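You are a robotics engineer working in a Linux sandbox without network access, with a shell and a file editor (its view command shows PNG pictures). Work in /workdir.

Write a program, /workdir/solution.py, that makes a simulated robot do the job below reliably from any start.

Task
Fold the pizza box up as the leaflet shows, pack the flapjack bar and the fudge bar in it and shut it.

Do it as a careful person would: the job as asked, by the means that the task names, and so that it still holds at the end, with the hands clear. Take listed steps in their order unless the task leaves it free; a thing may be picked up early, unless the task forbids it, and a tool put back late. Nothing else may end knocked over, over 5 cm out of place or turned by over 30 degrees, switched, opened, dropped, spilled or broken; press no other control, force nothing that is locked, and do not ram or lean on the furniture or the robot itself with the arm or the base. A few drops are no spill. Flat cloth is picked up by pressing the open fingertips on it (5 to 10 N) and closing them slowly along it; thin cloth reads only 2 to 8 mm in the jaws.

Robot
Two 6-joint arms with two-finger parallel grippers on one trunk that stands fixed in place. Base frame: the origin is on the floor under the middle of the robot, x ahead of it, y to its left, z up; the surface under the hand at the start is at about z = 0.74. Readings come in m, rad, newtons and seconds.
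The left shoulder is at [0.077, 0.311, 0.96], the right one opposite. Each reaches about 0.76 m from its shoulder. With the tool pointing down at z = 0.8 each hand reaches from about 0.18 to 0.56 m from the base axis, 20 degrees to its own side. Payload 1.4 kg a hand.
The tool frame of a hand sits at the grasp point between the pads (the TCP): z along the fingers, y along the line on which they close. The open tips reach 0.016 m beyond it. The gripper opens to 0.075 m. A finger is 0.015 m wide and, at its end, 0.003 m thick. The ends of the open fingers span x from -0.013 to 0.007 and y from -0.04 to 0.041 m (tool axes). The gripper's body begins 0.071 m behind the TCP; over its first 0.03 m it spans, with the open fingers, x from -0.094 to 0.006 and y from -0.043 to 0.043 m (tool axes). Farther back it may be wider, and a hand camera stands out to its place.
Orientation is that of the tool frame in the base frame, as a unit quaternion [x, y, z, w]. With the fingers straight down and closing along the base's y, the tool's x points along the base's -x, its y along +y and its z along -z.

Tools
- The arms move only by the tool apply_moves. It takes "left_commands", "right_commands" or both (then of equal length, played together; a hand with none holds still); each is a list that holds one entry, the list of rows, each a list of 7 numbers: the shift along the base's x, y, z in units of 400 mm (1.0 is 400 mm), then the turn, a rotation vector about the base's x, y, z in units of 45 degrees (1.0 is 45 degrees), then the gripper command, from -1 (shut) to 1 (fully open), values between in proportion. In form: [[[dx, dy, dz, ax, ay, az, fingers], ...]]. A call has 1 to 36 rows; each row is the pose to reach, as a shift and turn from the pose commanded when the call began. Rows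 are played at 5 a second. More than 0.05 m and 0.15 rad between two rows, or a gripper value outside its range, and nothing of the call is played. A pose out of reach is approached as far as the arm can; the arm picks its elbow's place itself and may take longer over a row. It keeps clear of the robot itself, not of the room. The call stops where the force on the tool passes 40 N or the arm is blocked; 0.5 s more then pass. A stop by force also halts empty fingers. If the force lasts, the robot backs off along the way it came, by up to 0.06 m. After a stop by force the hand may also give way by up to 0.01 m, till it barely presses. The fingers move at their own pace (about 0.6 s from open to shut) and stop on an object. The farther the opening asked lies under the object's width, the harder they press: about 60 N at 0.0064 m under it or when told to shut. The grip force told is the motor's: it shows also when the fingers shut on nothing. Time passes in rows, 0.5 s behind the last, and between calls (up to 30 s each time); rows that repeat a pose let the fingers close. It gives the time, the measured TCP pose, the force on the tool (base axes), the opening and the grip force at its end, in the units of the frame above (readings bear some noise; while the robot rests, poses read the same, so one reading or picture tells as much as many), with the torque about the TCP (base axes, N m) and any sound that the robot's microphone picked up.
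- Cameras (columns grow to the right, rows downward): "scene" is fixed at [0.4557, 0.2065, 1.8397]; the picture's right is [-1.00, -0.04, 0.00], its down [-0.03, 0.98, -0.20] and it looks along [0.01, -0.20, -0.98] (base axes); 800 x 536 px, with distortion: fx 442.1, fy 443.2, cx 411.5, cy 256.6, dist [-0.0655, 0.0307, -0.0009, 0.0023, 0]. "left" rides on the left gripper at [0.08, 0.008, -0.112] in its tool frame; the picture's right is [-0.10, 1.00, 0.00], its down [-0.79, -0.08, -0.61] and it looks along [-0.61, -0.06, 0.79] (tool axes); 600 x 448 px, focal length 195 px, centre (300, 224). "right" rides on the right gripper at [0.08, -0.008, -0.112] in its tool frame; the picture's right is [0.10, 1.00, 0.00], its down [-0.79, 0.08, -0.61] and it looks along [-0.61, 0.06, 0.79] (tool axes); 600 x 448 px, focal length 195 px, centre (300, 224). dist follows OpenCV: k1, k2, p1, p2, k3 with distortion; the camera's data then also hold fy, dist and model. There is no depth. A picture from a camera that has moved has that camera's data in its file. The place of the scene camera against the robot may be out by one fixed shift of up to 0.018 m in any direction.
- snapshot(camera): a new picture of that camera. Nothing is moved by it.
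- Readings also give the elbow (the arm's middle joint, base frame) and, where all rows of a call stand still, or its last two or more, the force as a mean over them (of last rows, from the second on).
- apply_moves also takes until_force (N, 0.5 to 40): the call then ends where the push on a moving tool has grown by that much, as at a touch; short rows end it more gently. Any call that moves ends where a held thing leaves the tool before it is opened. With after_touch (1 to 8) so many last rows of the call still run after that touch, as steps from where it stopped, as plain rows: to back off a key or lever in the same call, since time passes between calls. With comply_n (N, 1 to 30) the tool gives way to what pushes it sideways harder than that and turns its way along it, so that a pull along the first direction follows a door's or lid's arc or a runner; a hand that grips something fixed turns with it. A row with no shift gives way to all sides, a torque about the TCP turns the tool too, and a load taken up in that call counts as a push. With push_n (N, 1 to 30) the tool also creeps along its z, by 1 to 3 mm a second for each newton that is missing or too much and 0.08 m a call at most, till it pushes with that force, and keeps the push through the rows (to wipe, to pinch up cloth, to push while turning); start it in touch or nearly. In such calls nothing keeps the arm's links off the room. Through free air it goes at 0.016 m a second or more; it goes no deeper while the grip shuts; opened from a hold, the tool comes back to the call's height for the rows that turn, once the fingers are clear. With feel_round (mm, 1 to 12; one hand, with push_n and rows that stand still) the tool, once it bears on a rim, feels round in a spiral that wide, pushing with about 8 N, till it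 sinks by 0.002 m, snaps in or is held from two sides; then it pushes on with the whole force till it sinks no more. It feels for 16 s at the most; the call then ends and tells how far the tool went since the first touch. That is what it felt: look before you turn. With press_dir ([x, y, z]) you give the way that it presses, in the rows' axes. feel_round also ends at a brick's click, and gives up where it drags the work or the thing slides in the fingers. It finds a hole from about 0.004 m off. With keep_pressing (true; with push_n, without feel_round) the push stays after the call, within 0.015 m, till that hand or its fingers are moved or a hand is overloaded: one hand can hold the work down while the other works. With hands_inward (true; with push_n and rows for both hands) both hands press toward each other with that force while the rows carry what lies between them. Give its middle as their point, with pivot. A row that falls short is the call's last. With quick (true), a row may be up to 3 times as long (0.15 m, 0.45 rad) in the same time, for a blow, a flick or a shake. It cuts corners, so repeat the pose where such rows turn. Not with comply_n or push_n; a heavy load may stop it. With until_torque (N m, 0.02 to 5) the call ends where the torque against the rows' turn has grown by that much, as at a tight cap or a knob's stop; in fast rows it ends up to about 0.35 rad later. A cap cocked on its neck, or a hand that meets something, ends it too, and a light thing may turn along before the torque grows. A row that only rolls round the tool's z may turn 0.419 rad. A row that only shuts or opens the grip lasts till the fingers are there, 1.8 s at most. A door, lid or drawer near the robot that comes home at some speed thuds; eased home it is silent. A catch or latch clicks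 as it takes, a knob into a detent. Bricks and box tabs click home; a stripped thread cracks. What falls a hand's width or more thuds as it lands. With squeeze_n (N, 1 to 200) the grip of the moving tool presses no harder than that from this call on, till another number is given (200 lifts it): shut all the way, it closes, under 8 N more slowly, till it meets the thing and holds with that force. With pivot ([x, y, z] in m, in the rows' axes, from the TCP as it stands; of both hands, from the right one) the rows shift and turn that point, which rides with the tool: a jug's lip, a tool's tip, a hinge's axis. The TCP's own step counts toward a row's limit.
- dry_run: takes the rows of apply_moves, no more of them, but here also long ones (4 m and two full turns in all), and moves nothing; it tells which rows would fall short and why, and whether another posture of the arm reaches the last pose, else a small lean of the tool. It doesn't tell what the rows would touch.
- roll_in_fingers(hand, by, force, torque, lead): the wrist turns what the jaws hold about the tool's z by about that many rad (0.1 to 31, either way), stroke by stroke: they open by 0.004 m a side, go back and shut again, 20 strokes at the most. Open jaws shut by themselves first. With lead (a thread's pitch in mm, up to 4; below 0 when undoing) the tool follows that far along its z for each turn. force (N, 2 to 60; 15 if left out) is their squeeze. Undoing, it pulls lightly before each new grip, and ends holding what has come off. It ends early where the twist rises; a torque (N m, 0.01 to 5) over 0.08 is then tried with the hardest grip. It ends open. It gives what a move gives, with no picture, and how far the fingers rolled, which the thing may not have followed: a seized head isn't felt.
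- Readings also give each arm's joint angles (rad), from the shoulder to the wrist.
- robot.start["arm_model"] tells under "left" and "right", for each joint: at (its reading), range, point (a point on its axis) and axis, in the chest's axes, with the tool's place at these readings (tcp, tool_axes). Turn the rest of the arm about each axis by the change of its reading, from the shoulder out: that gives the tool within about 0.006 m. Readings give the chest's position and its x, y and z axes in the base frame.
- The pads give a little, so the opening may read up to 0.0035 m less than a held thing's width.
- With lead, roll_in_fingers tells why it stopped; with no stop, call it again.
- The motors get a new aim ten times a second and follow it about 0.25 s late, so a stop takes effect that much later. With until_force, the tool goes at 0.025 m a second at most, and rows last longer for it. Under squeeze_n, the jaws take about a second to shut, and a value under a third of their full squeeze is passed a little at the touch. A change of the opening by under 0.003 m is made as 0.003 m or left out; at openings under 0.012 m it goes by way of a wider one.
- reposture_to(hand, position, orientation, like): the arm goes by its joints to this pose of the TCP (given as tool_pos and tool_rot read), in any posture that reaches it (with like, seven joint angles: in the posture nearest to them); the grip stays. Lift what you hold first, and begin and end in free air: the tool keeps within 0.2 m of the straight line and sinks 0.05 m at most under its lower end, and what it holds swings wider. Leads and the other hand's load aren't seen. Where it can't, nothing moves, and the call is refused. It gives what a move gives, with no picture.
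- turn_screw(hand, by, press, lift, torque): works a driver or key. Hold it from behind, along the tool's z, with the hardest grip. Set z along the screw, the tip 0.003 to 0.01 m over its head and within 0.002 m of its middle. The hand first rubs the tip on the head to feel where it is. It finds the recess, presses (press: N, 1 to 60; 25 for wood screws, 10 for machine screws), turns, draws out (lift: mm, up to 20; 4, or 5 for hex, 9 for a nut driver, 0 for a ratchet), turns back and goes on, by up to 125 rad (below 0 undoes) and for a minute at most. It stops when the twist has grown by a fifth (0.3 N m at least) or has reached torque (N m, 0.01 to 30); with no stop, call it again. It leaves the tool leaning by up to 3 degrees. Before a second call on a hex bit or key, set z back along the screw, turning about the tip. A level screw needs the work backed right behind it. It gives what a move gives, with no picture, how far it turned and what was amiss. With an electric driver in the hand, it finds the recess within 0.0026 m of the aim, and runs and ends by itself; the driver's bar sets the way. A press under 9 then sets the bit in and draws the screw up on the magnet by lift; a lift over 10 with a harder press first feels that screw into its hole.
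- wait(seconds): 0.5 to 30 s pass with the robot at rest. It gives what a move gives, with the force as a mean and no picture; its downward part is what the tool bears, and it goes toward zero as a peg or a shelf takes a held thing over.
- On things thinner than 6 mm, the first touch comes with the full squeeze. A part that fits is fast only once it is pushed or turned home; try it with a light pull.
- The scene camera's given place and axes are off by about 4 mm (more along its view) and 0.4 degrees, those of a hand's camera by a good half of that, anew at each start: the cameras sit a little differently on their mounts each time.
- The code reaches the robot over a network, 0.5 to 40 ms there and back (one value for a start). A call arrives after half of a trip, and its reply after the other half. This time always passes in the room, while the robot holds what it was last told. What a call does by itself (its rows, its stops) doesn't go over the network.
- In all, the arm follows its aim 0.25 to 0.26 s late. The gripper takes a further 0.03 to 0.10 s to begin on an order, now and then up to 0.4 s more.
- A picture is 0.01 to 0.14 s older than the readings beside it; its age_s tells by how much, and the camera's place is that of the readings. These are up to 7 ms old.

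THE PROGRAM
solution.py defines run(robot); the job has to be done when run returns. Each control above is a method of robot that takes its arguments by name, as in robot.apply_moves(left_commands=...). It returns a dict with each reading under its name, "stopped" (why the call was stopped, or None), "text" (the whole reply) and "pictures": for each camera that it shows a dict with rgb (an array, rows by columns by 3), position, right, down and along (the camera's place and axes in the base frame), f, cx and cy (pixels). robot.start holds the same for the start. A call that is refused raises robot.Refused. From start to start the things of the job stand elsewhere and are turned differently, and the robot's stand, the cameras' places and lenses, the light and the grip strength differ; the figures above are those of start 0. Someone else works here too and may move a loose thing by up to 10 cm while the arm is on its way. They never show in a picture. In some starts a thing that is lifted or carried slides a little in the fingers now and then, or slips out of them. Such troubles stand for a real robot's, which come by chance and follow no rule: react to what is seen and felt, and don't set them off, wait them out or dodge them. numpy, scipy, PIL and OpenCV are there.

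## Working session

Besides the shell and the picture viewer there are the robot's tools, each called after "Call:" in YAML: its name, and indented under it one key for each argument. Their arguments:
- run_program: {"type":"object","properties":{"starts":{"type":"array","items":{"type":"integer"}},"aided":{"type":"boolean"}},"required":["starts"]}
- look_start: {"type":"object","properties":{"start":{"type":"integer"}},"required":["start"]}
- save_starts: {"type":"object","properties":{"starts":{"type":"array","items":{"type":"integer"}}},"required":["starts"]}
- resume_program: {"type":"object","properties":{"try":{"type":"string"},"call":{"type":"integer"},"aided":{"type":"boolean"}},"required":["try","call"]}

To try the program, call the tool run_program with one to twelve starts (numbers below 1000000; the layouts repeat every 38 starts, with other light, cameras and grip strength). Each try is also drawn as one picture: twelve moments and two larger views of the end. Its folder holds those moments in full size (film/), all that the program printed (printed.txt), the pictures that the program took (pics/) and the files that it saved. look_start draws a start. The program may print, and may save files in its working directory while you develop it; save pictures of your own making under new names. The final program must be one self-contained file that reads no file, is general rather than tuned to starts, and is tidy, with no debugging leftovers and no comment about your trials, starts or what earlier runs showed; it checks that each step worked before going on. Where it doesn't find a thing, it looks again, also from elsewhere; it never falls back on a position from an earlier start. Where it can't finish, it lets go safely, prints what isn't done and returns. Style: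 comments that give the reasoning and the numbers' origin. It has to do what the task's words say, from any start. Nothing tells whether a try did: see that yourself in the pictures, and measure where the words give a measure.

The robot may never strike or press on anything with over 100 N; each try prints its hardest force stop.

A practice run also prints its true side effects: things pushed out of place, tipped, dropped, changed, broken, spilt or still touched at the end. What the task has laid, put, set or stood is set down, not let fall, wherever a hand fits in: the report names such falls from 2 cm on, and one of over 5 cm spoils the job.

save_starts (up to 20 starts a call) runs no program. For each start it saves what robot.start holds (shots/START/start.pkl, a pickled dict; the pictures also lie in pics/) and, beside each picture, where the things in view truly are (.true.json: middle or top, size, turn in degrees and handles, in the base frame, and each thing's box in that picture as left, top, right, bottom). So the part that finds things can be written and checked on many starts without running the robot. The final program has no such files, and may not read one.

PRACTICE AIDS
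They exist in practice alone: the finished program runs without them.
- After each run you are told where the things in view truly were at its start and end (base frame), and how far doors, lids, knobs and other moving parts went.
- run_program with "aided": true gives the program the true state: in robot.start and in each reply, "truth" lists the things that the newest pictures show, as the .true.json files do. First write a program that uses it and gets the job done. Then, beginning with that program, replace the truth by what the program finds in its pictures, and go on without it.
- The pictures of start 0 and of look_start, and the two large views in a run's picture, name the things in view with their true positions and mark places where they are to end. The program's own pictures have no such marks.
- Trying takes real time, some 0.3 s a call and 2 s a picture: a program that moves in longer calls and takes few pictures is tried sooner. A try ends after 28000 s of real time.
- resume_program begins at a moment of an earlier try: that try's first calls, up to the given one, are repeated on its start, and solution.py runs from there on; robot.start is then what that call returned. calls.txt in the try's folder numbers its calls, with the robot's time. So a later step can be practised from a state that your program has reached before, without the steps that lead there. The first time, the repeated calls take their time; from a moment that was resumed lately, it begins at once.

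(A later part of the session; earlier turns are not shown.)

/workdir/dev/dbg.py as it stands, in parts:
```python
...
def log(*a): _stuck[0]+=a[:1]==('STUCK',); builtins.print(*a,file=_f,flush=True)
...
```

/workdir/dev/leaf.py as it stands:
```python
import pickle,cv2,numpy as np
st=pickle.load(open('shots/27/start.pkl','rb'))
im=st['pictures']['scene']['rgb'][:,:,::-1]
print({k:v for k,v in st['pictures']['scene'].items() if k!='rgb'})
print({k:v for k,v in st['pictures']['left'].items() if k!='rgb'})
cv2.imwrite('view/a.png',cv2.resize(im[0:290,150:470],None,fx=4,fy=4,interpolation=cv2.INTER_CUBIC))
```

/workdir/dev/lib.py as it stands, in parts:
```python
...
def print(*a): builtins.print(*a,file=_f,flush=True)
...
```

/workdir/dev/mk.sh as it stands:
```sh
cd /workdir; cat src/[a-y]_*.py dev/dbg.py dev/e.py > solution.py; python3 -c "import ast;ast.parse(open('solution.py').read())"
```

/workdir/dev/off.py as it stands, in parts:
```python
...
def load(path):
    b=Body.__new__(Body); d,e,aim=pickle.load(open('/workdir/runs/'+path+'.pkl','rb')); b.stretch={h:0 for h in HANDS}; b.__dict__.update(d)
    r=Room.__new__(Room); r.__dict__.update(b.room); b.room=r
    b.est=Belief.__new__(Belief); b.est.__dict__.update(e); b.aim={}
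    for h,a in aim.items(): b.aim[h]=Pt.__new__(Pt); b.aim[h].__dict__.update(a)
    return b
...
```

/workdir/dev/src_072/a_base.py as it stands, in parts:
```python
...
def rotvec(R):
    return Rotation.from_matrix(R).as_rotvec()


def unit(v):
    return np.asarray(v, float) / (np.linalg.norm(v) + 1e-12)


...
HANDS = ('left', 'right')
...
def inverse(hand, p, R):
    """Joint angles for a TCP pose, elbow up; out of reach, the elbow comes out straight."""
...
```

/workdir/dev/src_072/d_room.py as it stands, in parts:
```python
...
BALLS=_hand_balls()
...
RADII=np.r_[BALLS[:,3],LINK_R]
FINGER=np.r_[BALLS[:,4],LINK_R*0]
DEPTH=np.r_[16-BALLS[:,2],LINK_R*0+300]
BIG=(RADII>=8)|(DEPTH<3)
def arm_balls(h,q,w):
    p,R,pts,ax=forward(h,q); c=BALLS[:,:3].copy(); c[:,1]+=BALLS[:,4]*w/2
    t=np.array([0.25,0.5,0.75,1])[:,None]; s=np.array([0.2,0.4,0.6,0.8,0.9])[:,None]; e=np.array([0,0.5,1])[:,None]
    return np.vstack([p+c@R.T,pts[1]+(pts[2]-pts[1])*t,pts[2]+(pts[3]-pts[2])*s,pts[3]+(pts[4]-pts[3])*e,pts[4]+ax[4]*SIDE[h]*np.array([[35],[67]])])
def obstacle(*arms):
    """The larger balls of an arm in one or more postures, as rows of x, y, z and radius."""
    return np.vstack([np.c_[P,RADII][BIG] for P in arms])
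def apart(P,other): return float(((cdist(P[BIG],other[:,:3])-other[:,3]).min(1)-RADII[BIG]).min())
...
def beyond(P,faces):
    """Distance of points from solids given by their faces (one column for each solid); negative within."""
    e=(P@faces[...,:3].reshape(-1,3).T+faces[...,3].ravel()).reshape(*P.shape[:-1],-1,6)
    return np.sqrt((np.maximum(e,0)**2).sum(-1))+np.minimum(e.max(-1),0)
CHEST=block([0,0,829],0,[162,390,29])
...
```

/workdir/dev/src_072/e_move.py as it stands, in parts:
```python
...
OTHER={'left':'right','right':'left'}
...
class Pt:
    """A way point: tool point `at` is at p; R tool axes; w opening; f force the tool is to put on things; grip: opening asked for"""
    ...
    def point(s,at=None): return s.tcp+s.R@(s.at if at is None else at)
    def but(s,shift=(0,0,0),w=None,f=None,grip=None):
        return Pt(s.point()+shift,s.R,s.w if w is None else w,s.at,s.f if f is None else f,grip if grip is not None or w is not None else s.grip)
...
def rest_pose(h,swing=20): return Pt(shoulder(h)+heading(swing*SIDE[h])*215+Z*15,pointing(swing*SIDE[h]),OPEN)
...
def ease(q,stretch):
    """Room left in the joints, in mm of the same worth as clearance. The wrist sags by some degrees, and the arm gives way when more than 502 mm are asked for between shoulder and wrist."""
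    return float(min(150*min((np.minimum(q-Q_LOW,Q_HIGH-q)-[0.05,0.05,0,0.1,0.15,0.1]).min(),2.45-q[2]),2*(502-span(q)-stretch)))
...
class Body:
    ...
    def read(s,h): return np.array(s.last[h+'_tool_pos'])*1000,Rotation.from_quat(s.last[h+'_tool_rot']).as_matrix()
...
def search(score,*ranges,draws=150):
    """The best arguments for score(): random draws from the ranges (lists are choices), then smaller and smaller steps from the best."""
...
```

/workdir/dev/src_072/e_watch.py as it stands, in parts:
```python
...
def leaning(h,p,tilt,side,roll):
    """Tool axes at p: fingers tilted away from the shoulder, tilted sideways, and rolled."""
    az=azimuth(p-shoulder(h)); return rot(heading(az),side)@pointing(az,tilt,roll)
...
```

```bash
cd /workdir; cat src/c_see.py src/c_tour.py src/d_est.py
```

```text
ANC=np.zeros((len(NAMES),len(HINGES)))
for _i,_n in enumerate(NAMES):
    while PANELS[_n][0]: ANC[_i,HINGES.index(_n)]=1; _n=PANELS[_n][0]
def bil(im,q):
    return cv2.remap(im,q[...,0].astype(np.float32),q[...,1].astype(np.float32),cv2.INTER_LINEAR,borderMode=cv2.BORDER_REPLICATE)
class View:
    def __init__(s,pic,hue=25.):
        s.pic=pic; p,s.R=cam_of(pic); s.p=p*1000
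        im=cv2.GaussianBlur(pic['rgb'].astype(np.float32),(0,0),0.7)+4
        a=np.log(im[...,0]/im[...,1]); b=np.log(im[...,1]/im[...,2])
        s.h,s.sat,s.val=np.degrees(np.arctan2(a,b)),np.hypot(a,b),im.max(-1); s.sethue(hue)
        s.lum=np.log(im[...,:2].mean(-1)+6); s.room=None
    def sethue(s,hue):
        s.hue=hue; d=s.h-hue
        s.card=(ramp(d,-34,-10)*ramp(-d,-27,-13)*ramp(s.sat,0.14,0.28)*ramp(s.val,45,80)).astype(np.float32)
        s.grey=(1-ramp(s.sat,0.12,0.2)*ramp(s.val,45,75)).astype(np.float32)
    def hide(s,centres,radii):
        """Mark where the balls of an arm show; its dark faces take on the card's colour, so colour alone doesn't tell."""
        depth=(centres-s.p)@s.R[:,2]; ok=depth>np.maximum(radii+10,0.3*np.linalg.norm(centres-s.p,axis=1))
        for (x,y),r in zip(s.px(centres[ok]),radii[ok]*s.pic['f']/depth[ok]): cv2.circle(s.grey,(round(x),round(y)),round(r+2),1,-1)
    def telling(s,q):
        """Whether an edge would show at these pixels: not next to an arm, nor against the floor, which may have the card's colour."""
        rays=np.c_[(q-[s.pic['cx'],s.pic['cy']])/s.pic['f'],np.ones(len(q))]@s.R.T; P=s.p+rays*((TABLE-s.p[2])/np.minimum(rays[:,2:],-1e-3))
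        return (bil(s.grey,q[None])[0]<0.5)&(s.room is None or s.room.on_table(P)>0)
    def px(s,P): return pix(s.pic,(P-s.p)@s.R)
    def inside(s,q,m=2):
        H,W=s.card.shape; return (q[...,0]>m)&(q[...,0]<W-1-m)&(q[...,1]>m)&(q[...,1]<H-1-m)
class State:
    def __init__(s,c,R,ang=None): s.c=np.array(c,float); s.R=np.array(R); s.ang={n:0. for n in HINGES}; s.ang.update(ang or {})
    def copy(s): return State(s.c,s.R,s.ang)
    def frames(s): return {n:(s.R@R,s.c+s.R@t) for n,(R,t) in frames(s.ang).items()}
def outline(st,vw,F=None):
    "edge samples that show in this view"
    F=F or st.frames(); idx=SAMP[:,0].astype(int)
    Rs=np.array([F[n][0] for n in NAMES])[idx]; ts=np.array([F[n][1] for n in NAMES])[idx]
    P=ts+Rs[:,:,0]*SAMP[:,1:2]+Rs[:,:,1]*SAMP[:,2:3]; Tn=Rs[:,:,0]*SAMP[:,3:4]+Rs[:,:,1]*SAMP[:,4:5]
    N=Rs[:,:,2]; O=np.cross(Tn,N); D=P-vw.p; dist=np.linalg.norm(D,axis=1)
    M=np.cross(Tn,D); M/=np.linalg.norm(M,axis=1)[:,None]+1e-9; M*=np.where((M*O).sum(1)<0,-1,1)[:,None]
    ok=(D@vw.R[:,2]>0.25*dist)&vw.inside(vw.px(P))
    P,Tn,N,O,D,dist,M,idx=(x[ok] for x in(P,Tn,N,O,D,dist,M,idx))
    H=hits(F,vw.p,D-0.6*O); H[idx,np.arange(len(idx))]=np.inf
    ok=H.min(0)>1-4/dist
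    E=P+N*np.sign((N*M).sum(1))[:,None]*THICK/2
    gap=np.maximum(3.5,3*dist/vw.pic['f'])
    Hb=hits(F,vw.p,E+M*gap[:,None]-vw.p); behind=Hb.min(0); bi=Hb.argmin(0)
    Nb=np.array([F[n][0][:,2] for n in NAMES])[bi]
    sil=~np.isfinite(behind)
    ok&=sil|(abs((Nb*N).sum(1))<0.9)|((behind-1)*dist>25)
    E,Tn,M,idx,sil=(x[ok] for x in(E,Tn,M,idx,sil))
    q=vw.px(E); t=vw.px(E+Tn*0.5)-q; tl=np.linalg.norm(t,axis=1); t/=tl[:,None]+1e-9
    n=np.c_[t[:,1],-t[:,0]]; n*=np.sign(((vw.px(E+M*0.5)-q)*n).sum(1))[:,None]
    return E,q,t,n,idx,sil,worth(q,t,n,tl*10)
def worth(q,t,n,spacing):
    """What each edge point counts for: points that lie within a few pixels of each other, as on a wall seen edge-on, share one vote."""
    across,along=q@n.T-(q*n).sum(1),q@t.T-(q*t).sum(1); reach=np.maximum(spacing,6)
    return 1/((abs(across)<np.maximum(spacing/2,3))*np.maximum(1-abs(along)/reach,0)).sum(0)
def _ridges(step=6.):
    out=[]
    def add(panel,a,b,flat):
        a,b=np.array(a,float),np.array(b,float); L=np.linalg.norm(b-a); k=max(1,int(L/step))
        for s in (np.arange(k)+0.5)/k: out.append((NAMES.index(panel),*(a+(b-a)*s),*((b-a)/L),flat))
    for s,n in((1,'+'),(-1,'-')):
        add('base',(85.6,32*s),(85.6,62*s),('front',))
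        add('base',(-85,86.6*s),(85,86.6*s),('side'+n,)); add('lid',(-305,82*s),(-155,82*s),('wing'+n,))
        add('front',(95,88.3*s),(142,88.3*s),('front','side'+n,'fear'+n)); add('back',(-95,88.3*s),(-142,88.3*s),('back','side'+n,'bear'+n))
        add('side'+n,(88.2,92*s),(88.2,134*s),('fear'+n,)); add('side'+n,(-88.2,92*s),(-88.2,134*s),('bear'+n,))
    add('base',(-91.6,-82),(-91.6,82),('back',)); add('back',(-144.6,-78),(-144.6,78),('lid',)); add('lid',(-317.6,-73),(-317.6,73),('flap',))
    return np.array([o[:5] for o in out]),np.array([[n in o[5] for n in HINGES] for o in out])
RIDGE,RFLAT=_ridges()
def creases(st,vw,F):
    ok=~(RFLAT&(abs(np.array([st.ang[n] for n in HINGES]))>8)).any(1); S=RIDGE[ok]; idx=S[:,0].astype(int)
    Rs=np.array([F[n][0] for n in NAMES])[idx]; ts=np.array([F[n][1] for n in NAMES])[idx]
    P=ts+Rs[:,:,0]*S[:,1:2]+Rs[:,:,1]*S[:,2:3]+Rs[:,:,2]*THICK/2; Tn=Rs[:,:,0]*S[:,3:4]+Rs[:,:,1]*S[:,4:5]
    D=P-vw.p; dist=np.linalg.norm(D,axis=1)
    ok=(D@vw.R[:,2]>0.25*dist)&vw.inside(vw.px(P))&(-(D*Rs[:,:,2]).sum(1)>0.3*dist)&(dist<1.6*vw.pic['f'])
    ok[ok]=hits(F,vw.p,D[ok]).min(0)>0.999
    P,Tn,idx=P[ok],Tn[ok],idx[ok]
    q=vw.px(P); t=vw.px(P+Tn*0.5)-q; tl=np.linalg.norm(t,axis=1); t/=tl[:,None]+1e-9
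    return P,q,t,np.c_[t[:,1],-t[:,0]],idx,np.zeros(len(q),bool),np.clip(tl*10/6,0.1,1)
def match_crease(vw,q,t,n,rng):
    s=np.arange(-rng-5,rng+6.); Q=q[:,None,None]+n[:,None,None]*s[None,:,None,None]+t[:,None,None]*np.arange(-4,5,2.)[None,None,:,None]
    Q=Q.reshape(len(q),-1,2); get=lambda im:bil(im,Q).reshape(len(q),len(s),5).mean(2)
    C,L=get(vw.card),get(vw.lum); sh=lambda A,k:A[:,5+k:A.shape[1]-5+k]
    mid=(sh(L,-1)+2*sh(L,0)+sh(L,1))/4; a,b=(sh(L,-5)+sh(L,-4))/2-mid,(sh(L,5)+sh(L,4))/2-mid
    r=(a+b)/2*np.minimum(sh(C,-5),sh(C,5)); ss=s[5:-5]
    k=np.clip(r.argmax(1),1,len(ss)-2); i=np.arange(len(q)); both=np.minimum(a,b)[i,k]
    a,b,c=r[i,k-1],r[i,k],r[i,k+1]; den=a-2*b+c
    d=ss[k]+np.clip(np.where(den<-1e-6,0.5*(a-c)/np.minimum(den,-1e-6),0),-1,1)
    return d,(b>0.035)&(both>0.02)&(b>=a)&(b>=c)&vw.inside(q+n*d[:,None],6)
def measure(st,vw,F,rng):
    E,q,t,n,idx,sil,ppm=outline(st,vw,F)
    if len(q)<3: return None
    A=[E,q,n,idx,sil,ppm,*match(vw,q,t,n,sil,rng)]
    if rng<=12:
        E,q,t,n,idx,sil,ppm=creases(st,vw,F)
        if len(q): A=[np.concatenate(x) for x in zip(A,[E,q,n,idx,sil,ppm,*match_crease(vw,q,t,n,rng)])]
    return A
def match(vw,q,t,n,sil,rng):
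    s=np.arange(-rng-3,rng+4.); Q=q[:,None,None]+n[:,None,None]*s[None,:,None,None]+t[:,None,None]*np.array([-1.5,0,1.5])[None,None,:,None]
    Q=Q.reshape(len(q),-1,2); get=lambda im:bil(im,Q).reshape(len(q),len(s),3).mean(2)
    C,L,G=get(vw.card),get(vw.lum),get(vw.grey)
    sh=lambda A,k:A[:,3+k:A.shape[1]-3+k]
    step=(sh(C,-3)+2*sh(C,-2)+3*sh(C,-1)-3*sh(C,1)-2*sh(C,2)-sh(C,3))/6
    step*=1-np.maximum(sh(G,2),sh(G,3))*0.9
    inner=np.minimum(abs(sh(L,-2)+2*sh(L,-1)-2*sh(L,1)-sh(L,2))/3/0.15,3)**0.5*np.minimum(sh(C,-3),sh(C,3))*0.6
    r=np.where(sil[:,None],step,inner); ss=s[3:-3]
    k=np.clip((r*np.exp(-0.25*(ss/rng)**2)).argmax(1),1,len(ss)-2); i=np.arange(len(q))
    a,b,c=r[i,k-1],r[i,k],r[i,k+1]; den=a-2*b+c
    d=ss[k]+np.clip(np.where(den<-1e-6,0.5*(a-c)/np.minimum(den,-1e-6),0),-1,1)
    good=(b>np.where(sil,0.4,0.35))&vw.inside(q+n*d[:,None],4)&(b>=a)&(b>=c)
    return d,good
NB=6+len(HINGES)
def box_state(y): return State(y[:3],turn(y[3:6]),dict(zip(HINGES,np.degrees(y[6:NB]))))
def box_from(y): return State(y[:3],turn([y[3],y[4],0])@turn([0,0,y[5]]),dict(zip(HINGES,np.degrees(y[6:NB]))))
def fit(vw,y0,C,p0,R0,pivot,ranges,start=None):
    """y: box place, tilt and yaw, creases, camera shift and turn about the pivot; prior y0, C"""
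    y=y0.copy() if start is None else start.copy(); L=np.linalg.cholesky(C+np.eye(len(y))*1e-12); A=np.eye(len(y)); share=count=miss=0
    for rng in ranges:
        st=box_from(y); dR=turn(y[NB+3:]); vw.R=dR@R0; vw.p=pivot+y[NB:NB+3]+dR@(p0-pivot)
        F=st.frames(); M=measure(st,vw,F,rng)
        if M is None: break
        E,q,n,idx,sil,ppm,d,good=M; seen=vw.telling(q+n*2)
        hit=good&(abs(d)<2); count=ppm@hit; miss=ppm@(sil&seen&~hit); share=ppm@(hit&sil)/max(ppm@(hit&sil)+miss,1)
        if good.sum()<8: break
        E,q,n,idx,sil,d,ppm=(x[good] for x in(E,q,n,idx,sil,d,ppm))
        ax=np.array([F[k][0]@cross([*PANELS[k][2],0],Z) for k in HINGES]); pv=np.array([F[k][1]+F[k][0]@[*PANELS[k][1],0] for k in HINGES])
        g=np.stack([((vw.px(E+e*0.2)-q)*n).sum(1)*5 for e in np.eye(3)],1)
        J=np.c_[g,np.cross(E-st.c,g),(np.cross(ax[None],E[:,None]-pv[None])*g[:,None]).sum(2)*ANC[idx],-g,-np.cross(E-pivot-y[NB:NB+3],g)]@L
        w=np.where(sil,0.45,0.11)*ppm/(1.5**2+(0.7*np.linalg.norm(g,axis=1))**2)*min(1,6/rng)
        x0=np.linalg.solve(L,y-y0); x=np.zeros(len(y))
        for c in (1.0,0.7,0.5,0.4):
            ww=w/(1+((d-J@x)/max(c*rng,1.2))**2)**2; A=J.T@(J*ww[:,None])+np.eye(len(y))
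            x=np.linalg.solve(A,J.T@(ww*d)-x0)
        y=y+L@x
    dR=turn(y[NB+3:]); vw.R=dR@R0; vw.p=pivot+y[NB:NB+3]+dR@(p0-pivot)
    vw.count,vw.share,vw.miss=count,share,miss; vw.score=count-0.5*miss-0.7*np.sum(np.linalg.solve(L,y-y0)**2)
    return y,L@np.linalg.inv(A)@L.T
def scan(vw,y,i,mean,sd):
    """The angle of crease i that fits the picture best, the rest being as in y, and how far off other angles lie that fit about as well."""
    angles=np.arange(max(mean-2.8*sd,-1.0),min(mean+2.8*sd,2.4),0.045); scores=-1.25*((angles-mean)/sd)**2; y=y.copy()
    for k,y[i] in enumerate(angles):
        E,q,t,n,idx,sil,ppm=outline(box_from(y),vw)
        if len(q)<3: continue
        d,good=match(vw,q,t,n,sil,3); hit=good&(abs(d)<2); shows=hit|vw.telling(q+n*2)
        scores[k]+=(np.where(sil,np.where(hit,1,-1),np.where(hit,0.7,-0.4))*ppm)[shows].sum()
    best=angles[scores.argmax()]; w=np.exp((scores-scores.max())/2.5)
    return best,np.sqrt(w@(angles-best)**2/w.sum())
# ---------------------------------------------------------------- finding things in the scene picture
CELL = 4.0
MAP_X, MAP_Y = np.arange(-100, 1000, CELL), np.arange(-800, 600, CELL)
BARS = ('flapjack', 'fudge')
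BAR = np.array([110.0, 48.0, 17.0])
SHEET = np.array([420.0, 135.0, 265.0])


def band(vw, hue, half, sat):
    """How surely each pixel has this hue (degrees, in View's sense) and at least this saturation."""
    return (ramp(-abs(wrap(vw.h - hue)), -half - 6, -half + 6) * ramp(vw.sat, 0.7 * sat, 1.2 * sat) * ramp(vw.val, 35, 60)).astype(np.float32)


def colours(vw):
    return {'table': band(vw, vw.hue - 58, 32, 0.16), 'floor': band(vw, vw.hue + 34, 15, 0.33) * (1 - ramp(vw.sat, 0.8, 1.0)).astype(np.float32),
            'flapjack': band(vw, 82, 14, 0.85), 'fudge': band(vw, -130, 22, 0.38),
            'white': ((1 - ramp(vw.sat, 0.13, 0.2)) * ramp(vw.val, 105, 140)).astype(np.float32)}


def lookup(vw, image, P):
    """The image's values at points of the room; 0 outside the picture."""
    flat = P.reshape(-1, P.shape[-2], 3)
    q = vw.px(flat)
    return (bil(image, q) * (vw.inside(q) & ((flat - vw.p) @ vw.R[:, 2] > 30))).reshape(P.shape[:-1]).astype(np.float32)


def from_above(vw, image, z=TABLE):
    x, y = np.meshgrid(MAP_X, MAP_Y, indexing='ij')
    return lookup(vw, image, np.stack([x, y, 0 * x + z], -1))


def stencil(polygons, yaw, half):
    out = np.zeros((2 * half + 1, 2 * half + 1), np.uint8)
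    for P in polygons:
        q = (np.asarray(P) @ rot(Z, yaw)[:2, :2].T / CELL + half)[:, ::-1]
        cv2.fillPoly(out, [np.round(q * 16).astype(np.int32)], 1, shift=4)
    return out.astype(np.float32)


def best_place(score_at, yaws):
    best = (-np.inf,)
    for yaw in yaws:
        s = score_at(yaw)
        i, j = np.unravel_index(s.argmax(), s.shape)
        best = max(best, (float(s[i, j]), MAP_X[i], MAP_Y[j], float(yaw)))
    return best


def correlate(image, kernel):
    return cv2.filter2D(image, -1, kernel, borderType=cv2.BORDER_CONSTANT)


def find_box(vw, st, yaws):
    """Share of the box that shows, and its place and heading: card inside the outline that it has from this camera, none around it."""
    C = colours(vw)
    card, bare = from_above(vw, vw.card), from_above(vw, np.maximum(C['table'], C['floor']))

    far = np.maximum(np.hypot(*np.meshgrid(MAP_X - st.c[0], MAP_Y - st.c[1], indexing='ij')) - 220, 0) / 400

    def score(yaw):
        F = State(st.c, rot(Z, yaw), st.ang).frames()
        corners = [F[n][1] + P @ F[n][0][:, :2].T - vw.p for n, P in zip(NAMES, POLY)]
        inner = stencil([(vw.p + P * (TABLE - vw.p[2]) / P[:, 2:] - st.c)[:, :2] for P in corners], 0, 110)
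        rim = cv2.dilate(inner, np.ones((9, 9), np.uint8)) - inner
        return (correlate(card - 2 * bare, inner) - correlate(card, rim)) / inner.sum() - far

    rough = best_place(score, yaws)
    return best_place(score, rough[3] + np.arange(-6, 7, 1.5))


def rectangle(a, b):
    return [[(a / 2, b / 2), (-a / 2, b / 2), (-a / 2, -b / 2), (a / 2, -b / 2)]]


def find_bar(vw, name):
    """A bar shows as a frame of its own colour round a white label."""
    C = colours(vw)
    own, white = (from_above(vw, C[k], TABLE + 13) for k in (name, 'white'))

    def score(yaw):
        label, whole, wider = (stencil(rectangle(BAR[0] + a, BAR[1] + b), yaw, 20) for a, b in ((-26, -18), (0, 0), (30, 30)))
        frame = whole - label
        return np.minimum(correlate(own, (2 * frame - label - 0.7 * (wider - whole)) / frame.sum()) / 2,
                          correlate(white, label / label.sum()) + 0.5)

    rough = best_place(score, np.arange(0, 180, 10))
    return best_place(score, rough[3] + np.arange(-8, 9, 2))


def find_edge(views):
    """The table's near edge as (heading of its inward normal, distance from the origin): table beyond, floor before."""
    table, floor = (np.max([from_above(vw, colours(vw)[k]) for vw in views], axis=0) for k in ('table', 'floor'))
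    x, y = np.meshgrid(MAP_X, MAP_Y, indexing='ij')
    near = (np.hypot(x - 300, y) < 600)
    best = (-np.inf,)
    for az in np.arange(-90, 90, 0.5):
        n = heading(az)
        k = ((x * n[0] + y * n[1])[near] / 2 + 500).astype(int)
        a, b = (np.convolve(np.bincount(k, m[near], 1100), np.ones(20))[:1100] for m in (table, floor))
        s = np.minimum(a[20:] - a[:-20], 2 * (b[:-20] - b[20:]))
        best = max(best, (float(s.max()), float(az), (s.argmax() + 1 - 500) * 2.0))
    return best


def find_leaflet(vw):
    """Middle of the sheet's foot and the heading in which it leans back: white within its outline, none outside."""
    C = colours(vw)
    image = cv2.GaussianBlur(C['white'] - C['table'] - 0.3 * vw.card, (0, 0), 1.0)
    a, b = np.linspace(-0.47, 0.47, 14), np.linspace(0.04, 0.96, 8)

    def outline_points(m):
        s, t = m / SHEET[0], m / 297
        return np.r_[np.c_[a, 0 * a - t], np.c_[0 * b + 0.5 + s, b], np.c_[0 * b - 0.5 - s, b]]

    def score(poses, m):
        def at(ab):
            back = np.c_[np.cos(np.radians(poses[:, 2])), np.sin(np.radians(poses[:, 2]))][:, None]
            xy = poses[:, None, :2] + back * ab[:, 1:] * SHEET[1] + back[..., ::-1] * [-1, 1] * ab[:, :1] * SHEET[0]
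            return lookup(vw, image, np.dstack([xy, 0 * xy[..., 0] + TABLE + ab[:, 1] * SHEET[2]]))
        return (at(outline_points(-m)) - at(outline_points(m))).mean(1) + 0.5 * at(outline_points(-60)).mean(1)

    def grid(*ranges):
        return np.stack(np.meshgrid(*ranges), -1).reshape(-1, 3)

    poses = grid(np.arange(250, 900, 25.), np.arange(-650, 400, 25.), np.arange(-100, 60, 8.))
    found = []
    for pose in poses[np.argsort(-score(poses, 25))[:12]]:
        for step, m in ((6, 12), (2, 5)):
            r = np.arange(-3, 4.) * step
            near = pose + grid(r, r, r / 4)
            s = score(near, m)
            pose = near[s.argmax()]
        found.append((float(s.max()), *pose))
    return max(found)
ARM={'left':NB,'right':NB+28}; SCENE=NB+56
def arm_pose(h,q,e):
    p0,R0,pts,ax=forward(h,q); qq=q+e[:6]; qq[1:5]+=e[18:22]*weight_torque(pts,ax,R0)
    p,R,_,_=forward(h,qq); Rb=turn(e[15:18])
    return Rb@(p-pts[0])+pts[0]+e[12:15]+e[22:25]-p0,turn(e[25:28])@Rb@R@R0.T
LOCAL=np.array([0.9]*3+[0.004]*3)
class Belief:
    def __init__(s,start):
        arm=np.r_[[0.004,0.008,0.008,0.05,0.04,0.04],[2]*3,[0.005]*3,[25,25,6],[0.008,0.012,0.003],[0.002,0.002,0.007,0.009],LOCAL]
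        s.x=np.zeros(SCENE+6); s.x[2]=TABLE
        s.P=np.diag(np.r_[[30,30,0.2,0.001,0.001,0.1],[0.002]*len(HINGES),arm,arm,[10,10,10,0.007,0.007,0.007]]**2)
        s.free=np.ones(len(HINGES),bool); s.hue={c:25. for c in('left','right','scene')}
        for h in HANDS:
            o=ARM[h]; s.x[o+18:o+22]=[0.002,0.001,0.013,0.02]; s.x[o+16]=-0.012; s.x[o+1]=-0.008
            q=np.delete(start[h+'_joint angles'],2)
            s.update(lambda x:arm_pose(h,q,x[o:o+28])[0],range(o,o+28),np.zeros(3),[4,4,4])
    def jac(s,f,cols):
        y=f(s.x); H=np.zeros((len(y),len(s.x)))
        for i in cols:
            x=s.x.copy(); x[i]+=1e-4; H[:,i]=(f(x)-y)/1e-4
        return y,H
    def update(s,f,cols,value,sd):
        y,H=s.jac(f,cols); S=H@s.P@H.T+np.diag(np.square(sd)); K=s.P@H.T@np.linalg.inv(S)
        s.x=s.x+K@(value-y); s.P=s.P-K@S@K.T
    def box(s): return box_from(s.x)
    def loosen(s,place=0,yaw=0,creases=0):
        """Allow for a slide of the box and for a change in the creases that have been folded."""
        i=np.r_[0,1,5,6:NB]; s.P[i,i]+=np.r_[place,place,np.radians(yaw),np.radians(creases)*s.free*(abs(s.x[6:NB])>0.05)]**2
    def locate(s,place,sd):
        for i,value,spread in((0,place[0],sd),(1,place[1],sd),(5,np.radians(place[2]),sd/150)): s.put(i,value,spread)
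    def doubt(s,name): i=6+HINGES.index(name); return np.degrees(np.sqrt(s.P[i,i]))
    def put(s,i,value,sd): s.x[i]=value; s.P[i,:]=0; s.P[:,i]=0; s.P[i,i]=sd*sd
    def expect(s,name,deg,sd): s.put(6+HINGES.index(name),np.radians(deg),np.radians(sd))
    def fix(s,angles):
        for name,deg in angles.items(): s.expect(name,deg,0.7); s.free[HINGES.index(name)]=False
    def moved(s,h,amount):
        i=np.arange(ARM[h]+22,ARM[h]+28); k=np.exp(-amount)
        s.x[i]*=k; s.P[i,:]*=k; s.P[:,i]*=k; s.P[i,i]+=(1-k*k)*LOCAL**2
    def true(s,h,p,R,x=None):
        x=s.x if x is None else x
        dp,dR=arm_pose(h,inverse(h,p,R),x[ARM[h]:ARM[h]+28]); return p+dp,dR@R
    def joints(s,h,p,R):
        q=inverse(h,p,R)
        for _ in range(3):
            dp,dR=arm_pose(h,q,s.x[ARM[h]:ARM[h]+28]); q=inverse(h,p-dp,dR.T@R)
        return q
    def camera(s,name,pic,tool,x):
        p,R=cam_of(pic); p=p*1000
        if name=='scene': return p+x[SCENE:SCENE+3],turn(x[SCENE+3:])@R
        tp,tR=s.true(name,*tool,x); o=ARM[name]; M=tR@turn(x[o+9:o+12])@tool[1].T
        return tp+tR@x[o+6:o+9]+M@(p-tool[0]),M@R
    def view(s,name,pic,tool):
        vw=View(pic,s.hue[name]); vw.name,vw.tool=name,tool; vw.p,vw.R=s.camera(name,pic,tool,s.x); return vw
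    def see(s,vw,ranges=(20,14,9,6,4,3),tries=5):
        """Take in a picture. True: it fits. False: it shows that the box is not as believed. None: too little of the box shows."""
        name=vw.name; p0,R0=s.camera(name,vw.pic,vw.tool,s.x); pivot=p0 if name=='scene' else s.true(name,*vw.tool)[0]
        def f(x):
            p,R=s.camera(name,vw.pic,vw.tool,x); D=R@R0.T
            return np.r_[x[:NB],p+D@(pivot-p0)-pivot,(D[2,1]-D[1,2])/2,(D[0,2]-D[2,0])/2,(D[1,0]-D[0,1])/2]
        y0,H=s.jac(f,range(SCENE,SCENE+6) if name=='scene' else range(ARM[name],ARM[name]+28)); H[:NB,:NB]=np.eye(NB)
        C=H@s.P@H.T+np.diag(np.r_[np.zeros(NB),[0.2]*3,[0.0007]*3]**2)+np.eye(NB+6)*1e-12
        unsure=[i for i in range(6,NB) if C[i,i]>np.radians(3.5)**2]; spread={}
        def refine(y):
            y,Cp=fit(vw,y0,C,p0,R0,pivot,ranges[-2:],y)
            for i in unsure: y[i],spread[i]=scan(vw,y,i,y0[i],np.sqrt(C[i,i]))
            return fit(vw,y0,C,p0,R0,pivot,ranges[-3:],y) if unsure else (y,Cp)
        y,Cp=refine(fit(vw,y0,C,p0,R0,pivot,ranges[:-2])[0])
        if vw.share<0.72:
            first=best=(vw.score,y); L=np.linalg.cholesky(C); dice=np.random.default_rng(0)
            for _ in range(tries):
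                start=y0+L@dice.normal(size=len(y0)); start[6:NB]=first[1][6:NB]; y,_=fit(vw,y0,C,p0,R0,pivot,ranges,start)
                if vw.score>best[0]: best=(vw.score,y)
                if vw.share>0.75: break
            y,Cp=fit(vw,y0,C,p0,R0,pivot,ranges[-2:],best[1]) if best is first else refine(best[1])
        if vw.count<14 or vw.share<0.52: return False if vw.miss>16 else None
        K=s.P@H.T@np.linalg.inv(C); s.x=s.x+K@(y-y0); P=s.P-K@(C-Cp)@K.T; s.P=(P+P.T)/2
        for i in unsure:
            if spread[i]>np.radians(3.5): s.put(i,s.x[i],spread[i])
        return True
```

```bash
cd /workdir; python3 dev/leaf.py >/dev/null; python3 -c "
import cv2; im=cv2.imread('view/a.png'); print(im.shape); cv2.imwrite('view/a.jpg',cv2.resize(im,None,fx=0.8,fy=0.8))"
```

```text
(1160, 1280, 3)
```

View /workdir/view/a.jpg

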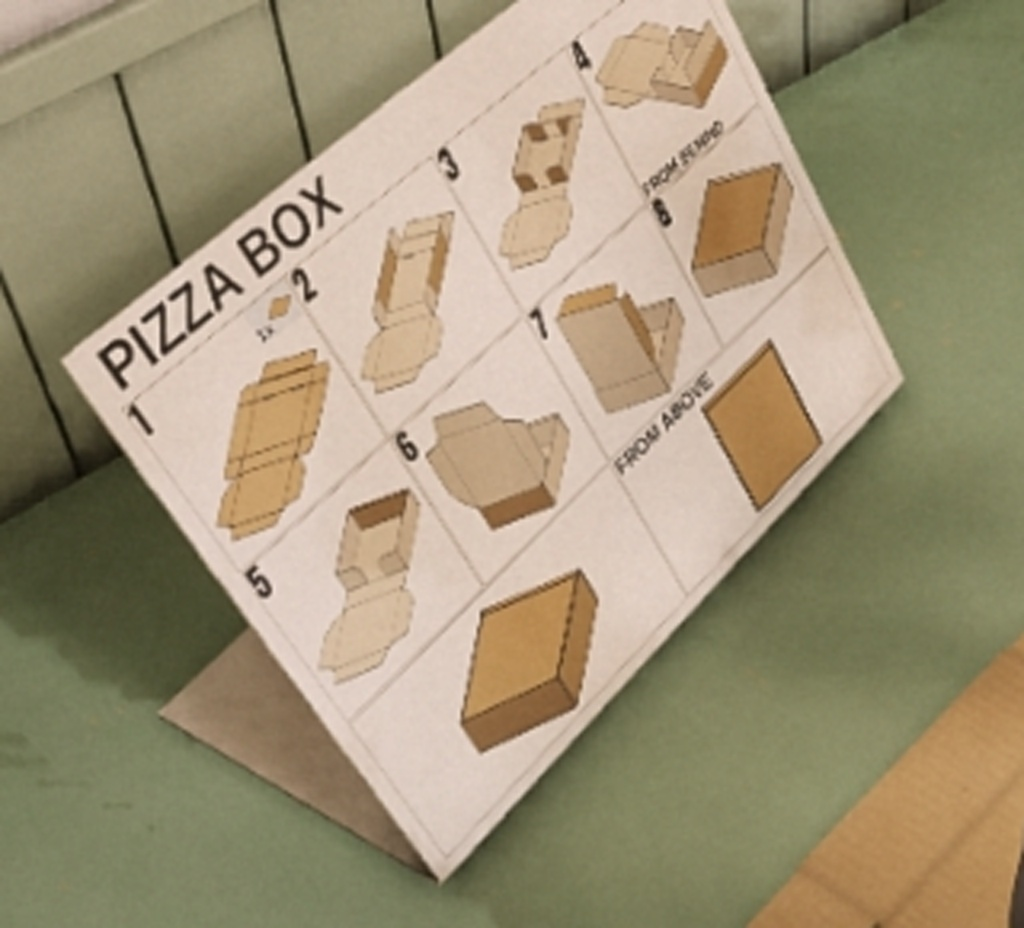

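```bash
cd /workdir; cat > dev/e.py <<'EOF'
def run(robot):
    b=Body(robot); rng=np.random.default_rng(int(b.read('left')[0][0]*1000)); out=[]; t0=time.time()
    def rand(h,p): return Pt(p,leaning(h,p,rng.uniform(-25,45),rng.uniform(-35,35),rng.uniform(-105,105)),rng.choice([0,0,35,75]))
    def balls(h,pt): return arm_balls(h,inverse(h,pt.tcp,pt.R),pt.w)
    def ok(h,pt): q=inverse(h,pt.tcp,pt.R); return ease(q,0)>5 and (beyond(balls(h,pt),CHEST[None])[:,0]-RADII).min()>20
    def row(h,pt): return [*((pt.tcp-b.cmd[h][0])/400).tolist(),*(rotvec(pt.R@b.cmd[h][1].T)/(np.pi/4)).tolist(),float(2*pt.w/75-1)]
    while time.time()-t0<330:
        h=HANDS[rng.integers(2)]; g=OTHER[h]
        a=rand(g,np.array([rng.uniform(300,540),rng.uniform(-170,170),rng.uniform(750,800)]))
        if not ok(g,a): continue
        z=rand(h,a.point()+[rng.uniform(-130,130),rng.uniform(-60,60),rng.choice([rng.uniform(0,50),rng.uniform(0,180)])])
        d=unit(unit((rest_pose(h).tcp-z.tcp)*[1,1,0])+rng.normal(size=3)*[0.4,0.4,0]); O=obstacle(balls(g,a))
        s=next((s for s in range(0,300,5) if apart(balls(h,z.but(d*s)),O)>75),None)
        if not s: continue
        pts=[z.but(d*k) for k in np.arange(s,s-33*4,-4)]
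        if not all(ok(h,p) for p in pts[::4]): continue
        rows={h+'_commands':[[row(h,rest_pose(h)),row(h,rest_pose(h))]+[row(h,p) for p in pts]],g+'_commands':[[row(g,rest_pose(g))]+[row(g,a)]*34]}
        try: r=robot.dry_run(**rows)
        except robot.Refused as e: log('refused',str(e)[:200]); continue
        out.append((h,(a.tcp,a.R,a.w),[(p.tcp,p.R,p.w) for p in pts],r['text']))
        if len(out)<4: log(r['text'][:900])
    pickle.dump(out,open('probe.pkl','wb')); log(len(out))
EOF
sh dev/mk.sh
```

```text
(no output)
```

Call:
run_program:
  starts: [26,9]
  aided: true

```text
start 26: the program ran to its end; ended at 98 s after 1638 calls; force stops 0; side effects: none; picture: runs/073_start26/film.png
truly, at the start (base frame, m): pizza box middle [0.404, -0.175, 0.741], turned 175.0 degrees; flapjack bar middle [0.431, 0.183, 0.748], turned 121.0 degrees; pizza box inside top [0.404, -0.176, 0.743], turned 175.0 degrees; fudge bar middle [0.575, 0.191, 0.748], turned 79.0 degrees; pizza box right side middle [0.292, -0.164, 0.741], turned to -0.0 degrees (shut 90.0, open 0.0); pizza box right front ear middle [0.303, -0.047, 0.741], turned to -0.0 degrees (shut 90.0, open 0.0); pizza box right back ear middle [0.281, -0.281, 0.741], turned to 0.0 degrees (shut 90.0, open 0.0); pizza box front wall middle [0.416, -0.057, 0.741], turned to -0.0 degrees (shut 90.0, open 0.0); pizza box wall top middle [0.419, -0.027, 0.741], turned to -0.0 degrees (shut 90.0, open 0.0); pizza box back wall middle [0.393, -0.292, 0.741], turned to -0.0 degrees (shut 90.0, open 0.0); pizza box inner wall middle [0.421, 0.002, 0.741], turned to -0.0 degrees (shut 90.0, open 0.0); pizza box left side middle [0.517, -0.185, 0.741], turned to 0.0 degrees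 (shut 90.0, open 0.0); pizza box left front ear middle [0.528, -0.068, 0.741], turned to -0.0 degrees (shut 90.0, open 0.0); pizza box right lid wing middle [0.28, -0.399, 0.741], turned to 0.0 degrees (shut 90.0, open 0.0); pizza box left back ear middle [0.506, -0.302, 0.741], turned to 0.0 degrees (shut 90.0, open 0.0); pizza box lid middle [0.382, -0.405, 0.741], turned to 0.0 degrees (shut 90.0, open 0.0)
truly, at the end (base frame, m): pizza box middle [0.404, -0.175, 0.741], turned 175.0 degrees; flapjack bar middle [0.431, 0.183, 0.748], turned 121.0 degrees; pizza box inside top [0.404, -0.176, 0.743], turned 175.0 degrees; fudge bar middle [0.575, 0.191, 0.748], turned 79.0 degrees; pizza box right side middle [0.292, -0.164, 0.741], turned to -0.0 degrees (shut 90.0, open 0.0); pizza box right front ear middle [0.303, -0.047, 0.741], turned to -0.0 degrees (shut 90.0, open 0.0); pizza box right back ear middle [0.281, -0.281, 0.741], turned to 0.0 degrees (shut 90.0, open 0.0); pizza box front wall middle [0.416, -0.057, 0.741], turned to -0.0 degrees (shut 90.0, open 0.0); pizza box wall top middle [0.419, -0.027, 0.741], turned to -0.0 degrees (shut 90.0, open 0.0); pizza box back wall middle [0.393, -0.292, 0.741], turned to -0.0 degrees (shut 90.0, open 0.0); pizza box inner wall middle [0.421, 0.002, 0.741], turned to -0.0 degrees (shut 90.0, open 0.0); pizza box left side middle [0.517, -0.185, 0.741], turned to 0.0 degrees (shut 90.0, open 0.0); pizza box left front ear middle [0.528, -0.068, 0.741], turned to -0.0 degrees (shut 90.0, open 0.0); pizza box right lid wing middle [0.28, -0.399, 0.741], turned to 0.0 degrees (shut 90.0, open 0.0); pizza box left back ear middle [0.506, -0.302, 0.741], turned to 0.0 degrees (shut 90.0, open 0.0); pizza box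 lid middle [0.382, -0.405, 0.741], turned to 0.0 degrees (shut 90.0, open 0.0)
truly, parts that move: pizza box right side turns from 90 (shut) to 0 (open) degrees: -0 at the start, -0 to -0 on the way, -0 at the end; pizza box right front ear turns from 90 (shut) to 0 (open) degrees: -0 at the start, -0 to -0 on the way, -0 at the end; pizza box right back ear turns from 90 (shut) to 0 (open) degrees: 0 at the start, 0 to 0 on the way, 0 at the end; pizza box front wall turns from 90 (shut) to 0 (open) degrees: -0 at the start, -0 to -0 on the way, -0 at the end; pizza box wall top turns from 90 (shut) to 0 (open) degrees: -0 at the start, -0 to -0 on the way, -0 at the end; pizza box back wall turns from 90 (shut) to 0 (open) degrees: -0 at the start, -0 to -0 on the way, -0 at the end; pizza box inner wall turns from 90 (shut) to 0 (open) degrees: -0 at the start, -0 to -0 on the way, -0 at the end; pizza box left side turns from 90 (shut) to 0 (open) degrees: 0 at the start, 0 to 0 on the way, 0 at the end

start 9: the program ran to its end; ended at 73 s after 1703 calls; force stops 0; side effects: none; picture: runs/073_start9/film.png
truly, at the start (base frame, m): pizza box middle [0.403, -0.129, 0.741], turned 116.0 degrees; flapjack bar middle [0.57, 0.179, 0.748], turned 94.0 degrees; pizza box inside top [0.401, -0.129, 0.743], turned 116.0 degrees; fudge bar middle [0.67, 0.077, 0.748], turned 99.0 degrees; pizza box back wall middle [0.296, -0.181, 0.741], turned to -0.0 degrees (shut 90.0, open 0.0); pizza box left back ear middle [0.347, -0.282, 0.741], turned to 0.0 degrees (shut 90.0, open 0.0); pizza box left side middle [0.453, -0.23, 0.741], turned to 0.0 degrees (shut 90.0, open 0.0); pizza box right back ear middle [0.247, -0.079, 0.741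], turned to 0.0 degrees (shut 90.0, open 0.0); pizza box right side middle [0.352, -0.027, 0.741], turned to 0.0 degrees (shut 90.0, open 0.0); pizza box lid middle [0.195, -0.231, 0.741], turned to 0.0 degrees (shut 90.0, open 0.0); pizza box left lid wing middle [0.238, -0.325, 0.741], turned to 0.0 degrees (shut 90.0, open 0.0); pizza box front wall middle [0.509, -0.076, 0.741], turned to -0.0 degrees (shut 90.0, open 0.0); pizza box right lid wing middle [0.147, -0.14, 0.741], turned to 0.0 degrees (shut 90.0, open 0.0); pizza box left front ear middle [0.558, -0.178, 0.741], turned to -0.0 degrees (shut 90.0, open 0.0); pizza box wall top middle [0.535, -0.063, 0.741], turned to -0.0 degrees (shut 90.0, open 0.0); pizza box right front ear middle [0.458, 0.025, 0.741], turned to -0.0 degrees (shut 90.0, open 0.0)
truly, at the end (base frame, m): pizza box middle [0.403, -0.129, 0.741], turned 116.0 degrees; flapjack bar middle [0.57, 0.179, 0.748], turned 94.0 degrees; pizza box inside top [0.401, -0.129, 0.743], turned 116.0 degrees; fudge bar middle [0.67, 0.077, 0.748], turned 99.0 degrees; pizza box back wall middle [0.296, -0.181, 0.741], turned to -0.0 degrees (shut 90.0, open 0.0); pizza box left back ear middle [0.347, -0.282, 0.741], turned to 0.0 degrees (shut 90.0, open 0.0); pizza box left side middle [0.453, -0.23, 0.741], turned to 0.0 degrees (shut 90.0, open 0.0); pizza box right back ear middle [0.247, -0.079, 0.741], turned to 0.0 degrees (shut 90.0, open 0.0); pizza box right side middle [0.352, -0.027, 0.741], turned to 0.0 degrees (shut 90.0, open 0.0); pizza box lid middle [0.195, -0.231, 0.741], turned to 0.0 degrees (shut 90.0, open 0.0); pizza box left lid wing middle [0.238, -0.325, 0.741], turned to 0.0 degrees (shut 90.0, open 0.0); pizza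 box front wall middle [0.509, -0.076, 0.741], turned to -0.0 degrees (shut 90.0, open 0.0); pizza box right lid wing middle [0.147, -0.14, 0.741], turned to 0.0 degrees (shut 90.0, open 0.0); pizza box left front ear middle [0.558, -0.178, 0.741], turned to -0.0 degrees (shut 90.0, open 0.0); pizza box wall top middle [0.535, -0.063, 0.741], turned to -0.0 degrees (shut 90.0, open 0.0); pizza box right front ear middle [0.458, 0.025, 0.741], turned to -0.0 degrees (shut 90.0, open 0.0)
truly, parts that move: pizza box back wall turns from 90 (shut) to 0 (open) degrees: -0 at the start, -0 to -0 on the way, -0 at the end; pizza box left back ear turns from 90 (shut) to 0 (open) degrees: 0 at the start, 0 to 0 on the way, 0 at the end; pizza box left side turns from 90 (shut) to 0 (open) degrees: 0 at the start, 0 to 0 on the way, 0 at the end; pizza box right back ear turns from 90 (shut) to 0 (open) degrees: 0 at the start, 0 to 0 on the way, 0 at the end; pizza box right side turns from 90 (shut) to 0 (open) degrees: 0 at the start, 0 to 0 on the way, 0 at the end; pizza box lid turns from 90 (shut) to 0 (open) degrees: 0 at the start, 0 to 0 on the way, 0 at the end; pizza box left lid wing turns from 90 (shut) to 0 (open) degrees: 0 at the start, 0 to 0 on the way, 0 at the end; pizza box front wall turns from 90 (shut) to 0 (open) degrees: -0 at the start, -0 to -0 on the way, -0 at the end
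```

```bash
cd /workdir; cut -c1-600 runs/073_start26/out.txt; tail -1 runs/073_start9/out.txt
```

```text
right hand would fall short: row 20, 21, 22, 23, 24, 25, 26, 27, 28, 29, 30, 31, 32, 33, 34, 35 (row 20: the arm would meet the other arm; short by 0.004 m and 0.0 rad; another posture of the arm reaches the last pose)
right hand would fall short: row 31, 32, 33, 34, 35 (row 31: the arm would meet the other arm; short by 0.006 m and 0.0 rad; another posture of the arm reaches the last pose)
every row is in reach
1638
1703
```

```bash
cd /workdir; cat > dev/t31.py <<'EOF'
exec(open('/workdir/dev/off.py').read())
D=[]; n=0
for f in glob.glob('/workdir/runs/073_*/probe.pkl'):
    for h,a,pts,text in pickle.load(open(f,'rb')):
        n+=1; g=OTHER[h]; m=re.search(h+r' hand would fall short: row (\d+).*?\(row \d+: ([^;]*); short by ([\d.]+)',text)
        if (g+' hand') in text: continue
        if m and ('other arm' not in m.group(2) or int(m.group(1))<4): continue
        k=int(m.group(1))-3 if m else 32
        p=pts[k][0]+(unit(pts[0][0]-pts[-1][0])*float(m.group(3))*1000 if m else 0)
        D.append((h,inverse(h,p,pts[k][1]),pts[k][2],inverse(g,*a[:2]),a[2],bool(m)))
pickle.dump(D,open('/workdir/dev/pairs.pkl','wb'))
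print(n,len(D),sum(d[-1] for d in D))
lab=np.array([('f%d'%DEPTH[i] if FINGER[i] else 'b%d,%d,%d'%tuple(BALLS[i,:3]) if i<len(BALLS) else 'L%d'%(i-len(BALLS))) for i in range(len(RADII))])[BIG]
res=[]
for h,q,w,q2,w2,hit in D:
    if not hit: continue
    A,B=arm_balls(h,q,w)[BIG],arm_balls(OTHER[h],q2,w2)[BIG]; G=cdist(A,B)-RADII[BIG][:,None]-RADII[BIG]; i,j=np.unravel_index(G.argmin(),G.shape); res.append((G.min(),lab[i],lab[j]))
g=np.array([r[0] for r in res]); print(np.percentile(g,[0,1,5,25,50,75,90,95,99,100]))
from collections import defaultdict
S=defaultdict(list)
for x,a,b in res: S[a].append(x); S[b].append(x)
for k,v in sorted(S.items()):
    if len(v)>25: print(k,len(v),np.percentile(v,[5,50,95,100]).round())
EOF
python3 dev/t31.py
```

```text
3341 3332 1932
[-29.9 -20.2 -14.8  -2.    5.4  13.7  22.1  28.   40.3  62. ]
L10 38 [ 5. 15. 24. 28.]
L11 34 [-5.  9. 28. 48.]
L12 35 [-3.  5. 24. 36.]
L13 1377 [-7.  6. 26. 48.]
L6 53 [-9.  2. 38. 47.]
L7 58 [-1.  8. 24. 36.]
L9 253 [ 4. 14. 29. 46.]
b-10,-28,-74 65 [-15.   1.  32.  40.]
b-10,28,-74 93 [-20.  -1.  38.  41.]
b-33,-28,-74 26 [-18.  -5.  32.  37.]
b-33,28,-74 30 [-22.  -4.  35.  42.]
b-44,0,-130 74 [-7.  4. 21. 37.]
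b-80,-28,-74 88 [-20.  -1.  14.  19.]
b-80,0,-74 50 [-23.   3.  16.  29.]
b-80,28,-74 84 [-20.  -5.  14.  33.]
b-84,-44,-66 147 [-11.  14.  29.  48.]
b-84,44,-66 157 [-9. 13. 28. 56.]
b80,0,-118 234 [-17.  -3.  17.  62.]
f2 162 [-7.  9. 39. 62.]
f59 274 [-17.   3.  27.  46.]
f73 387 [-17.   3.  19.  37.]
```

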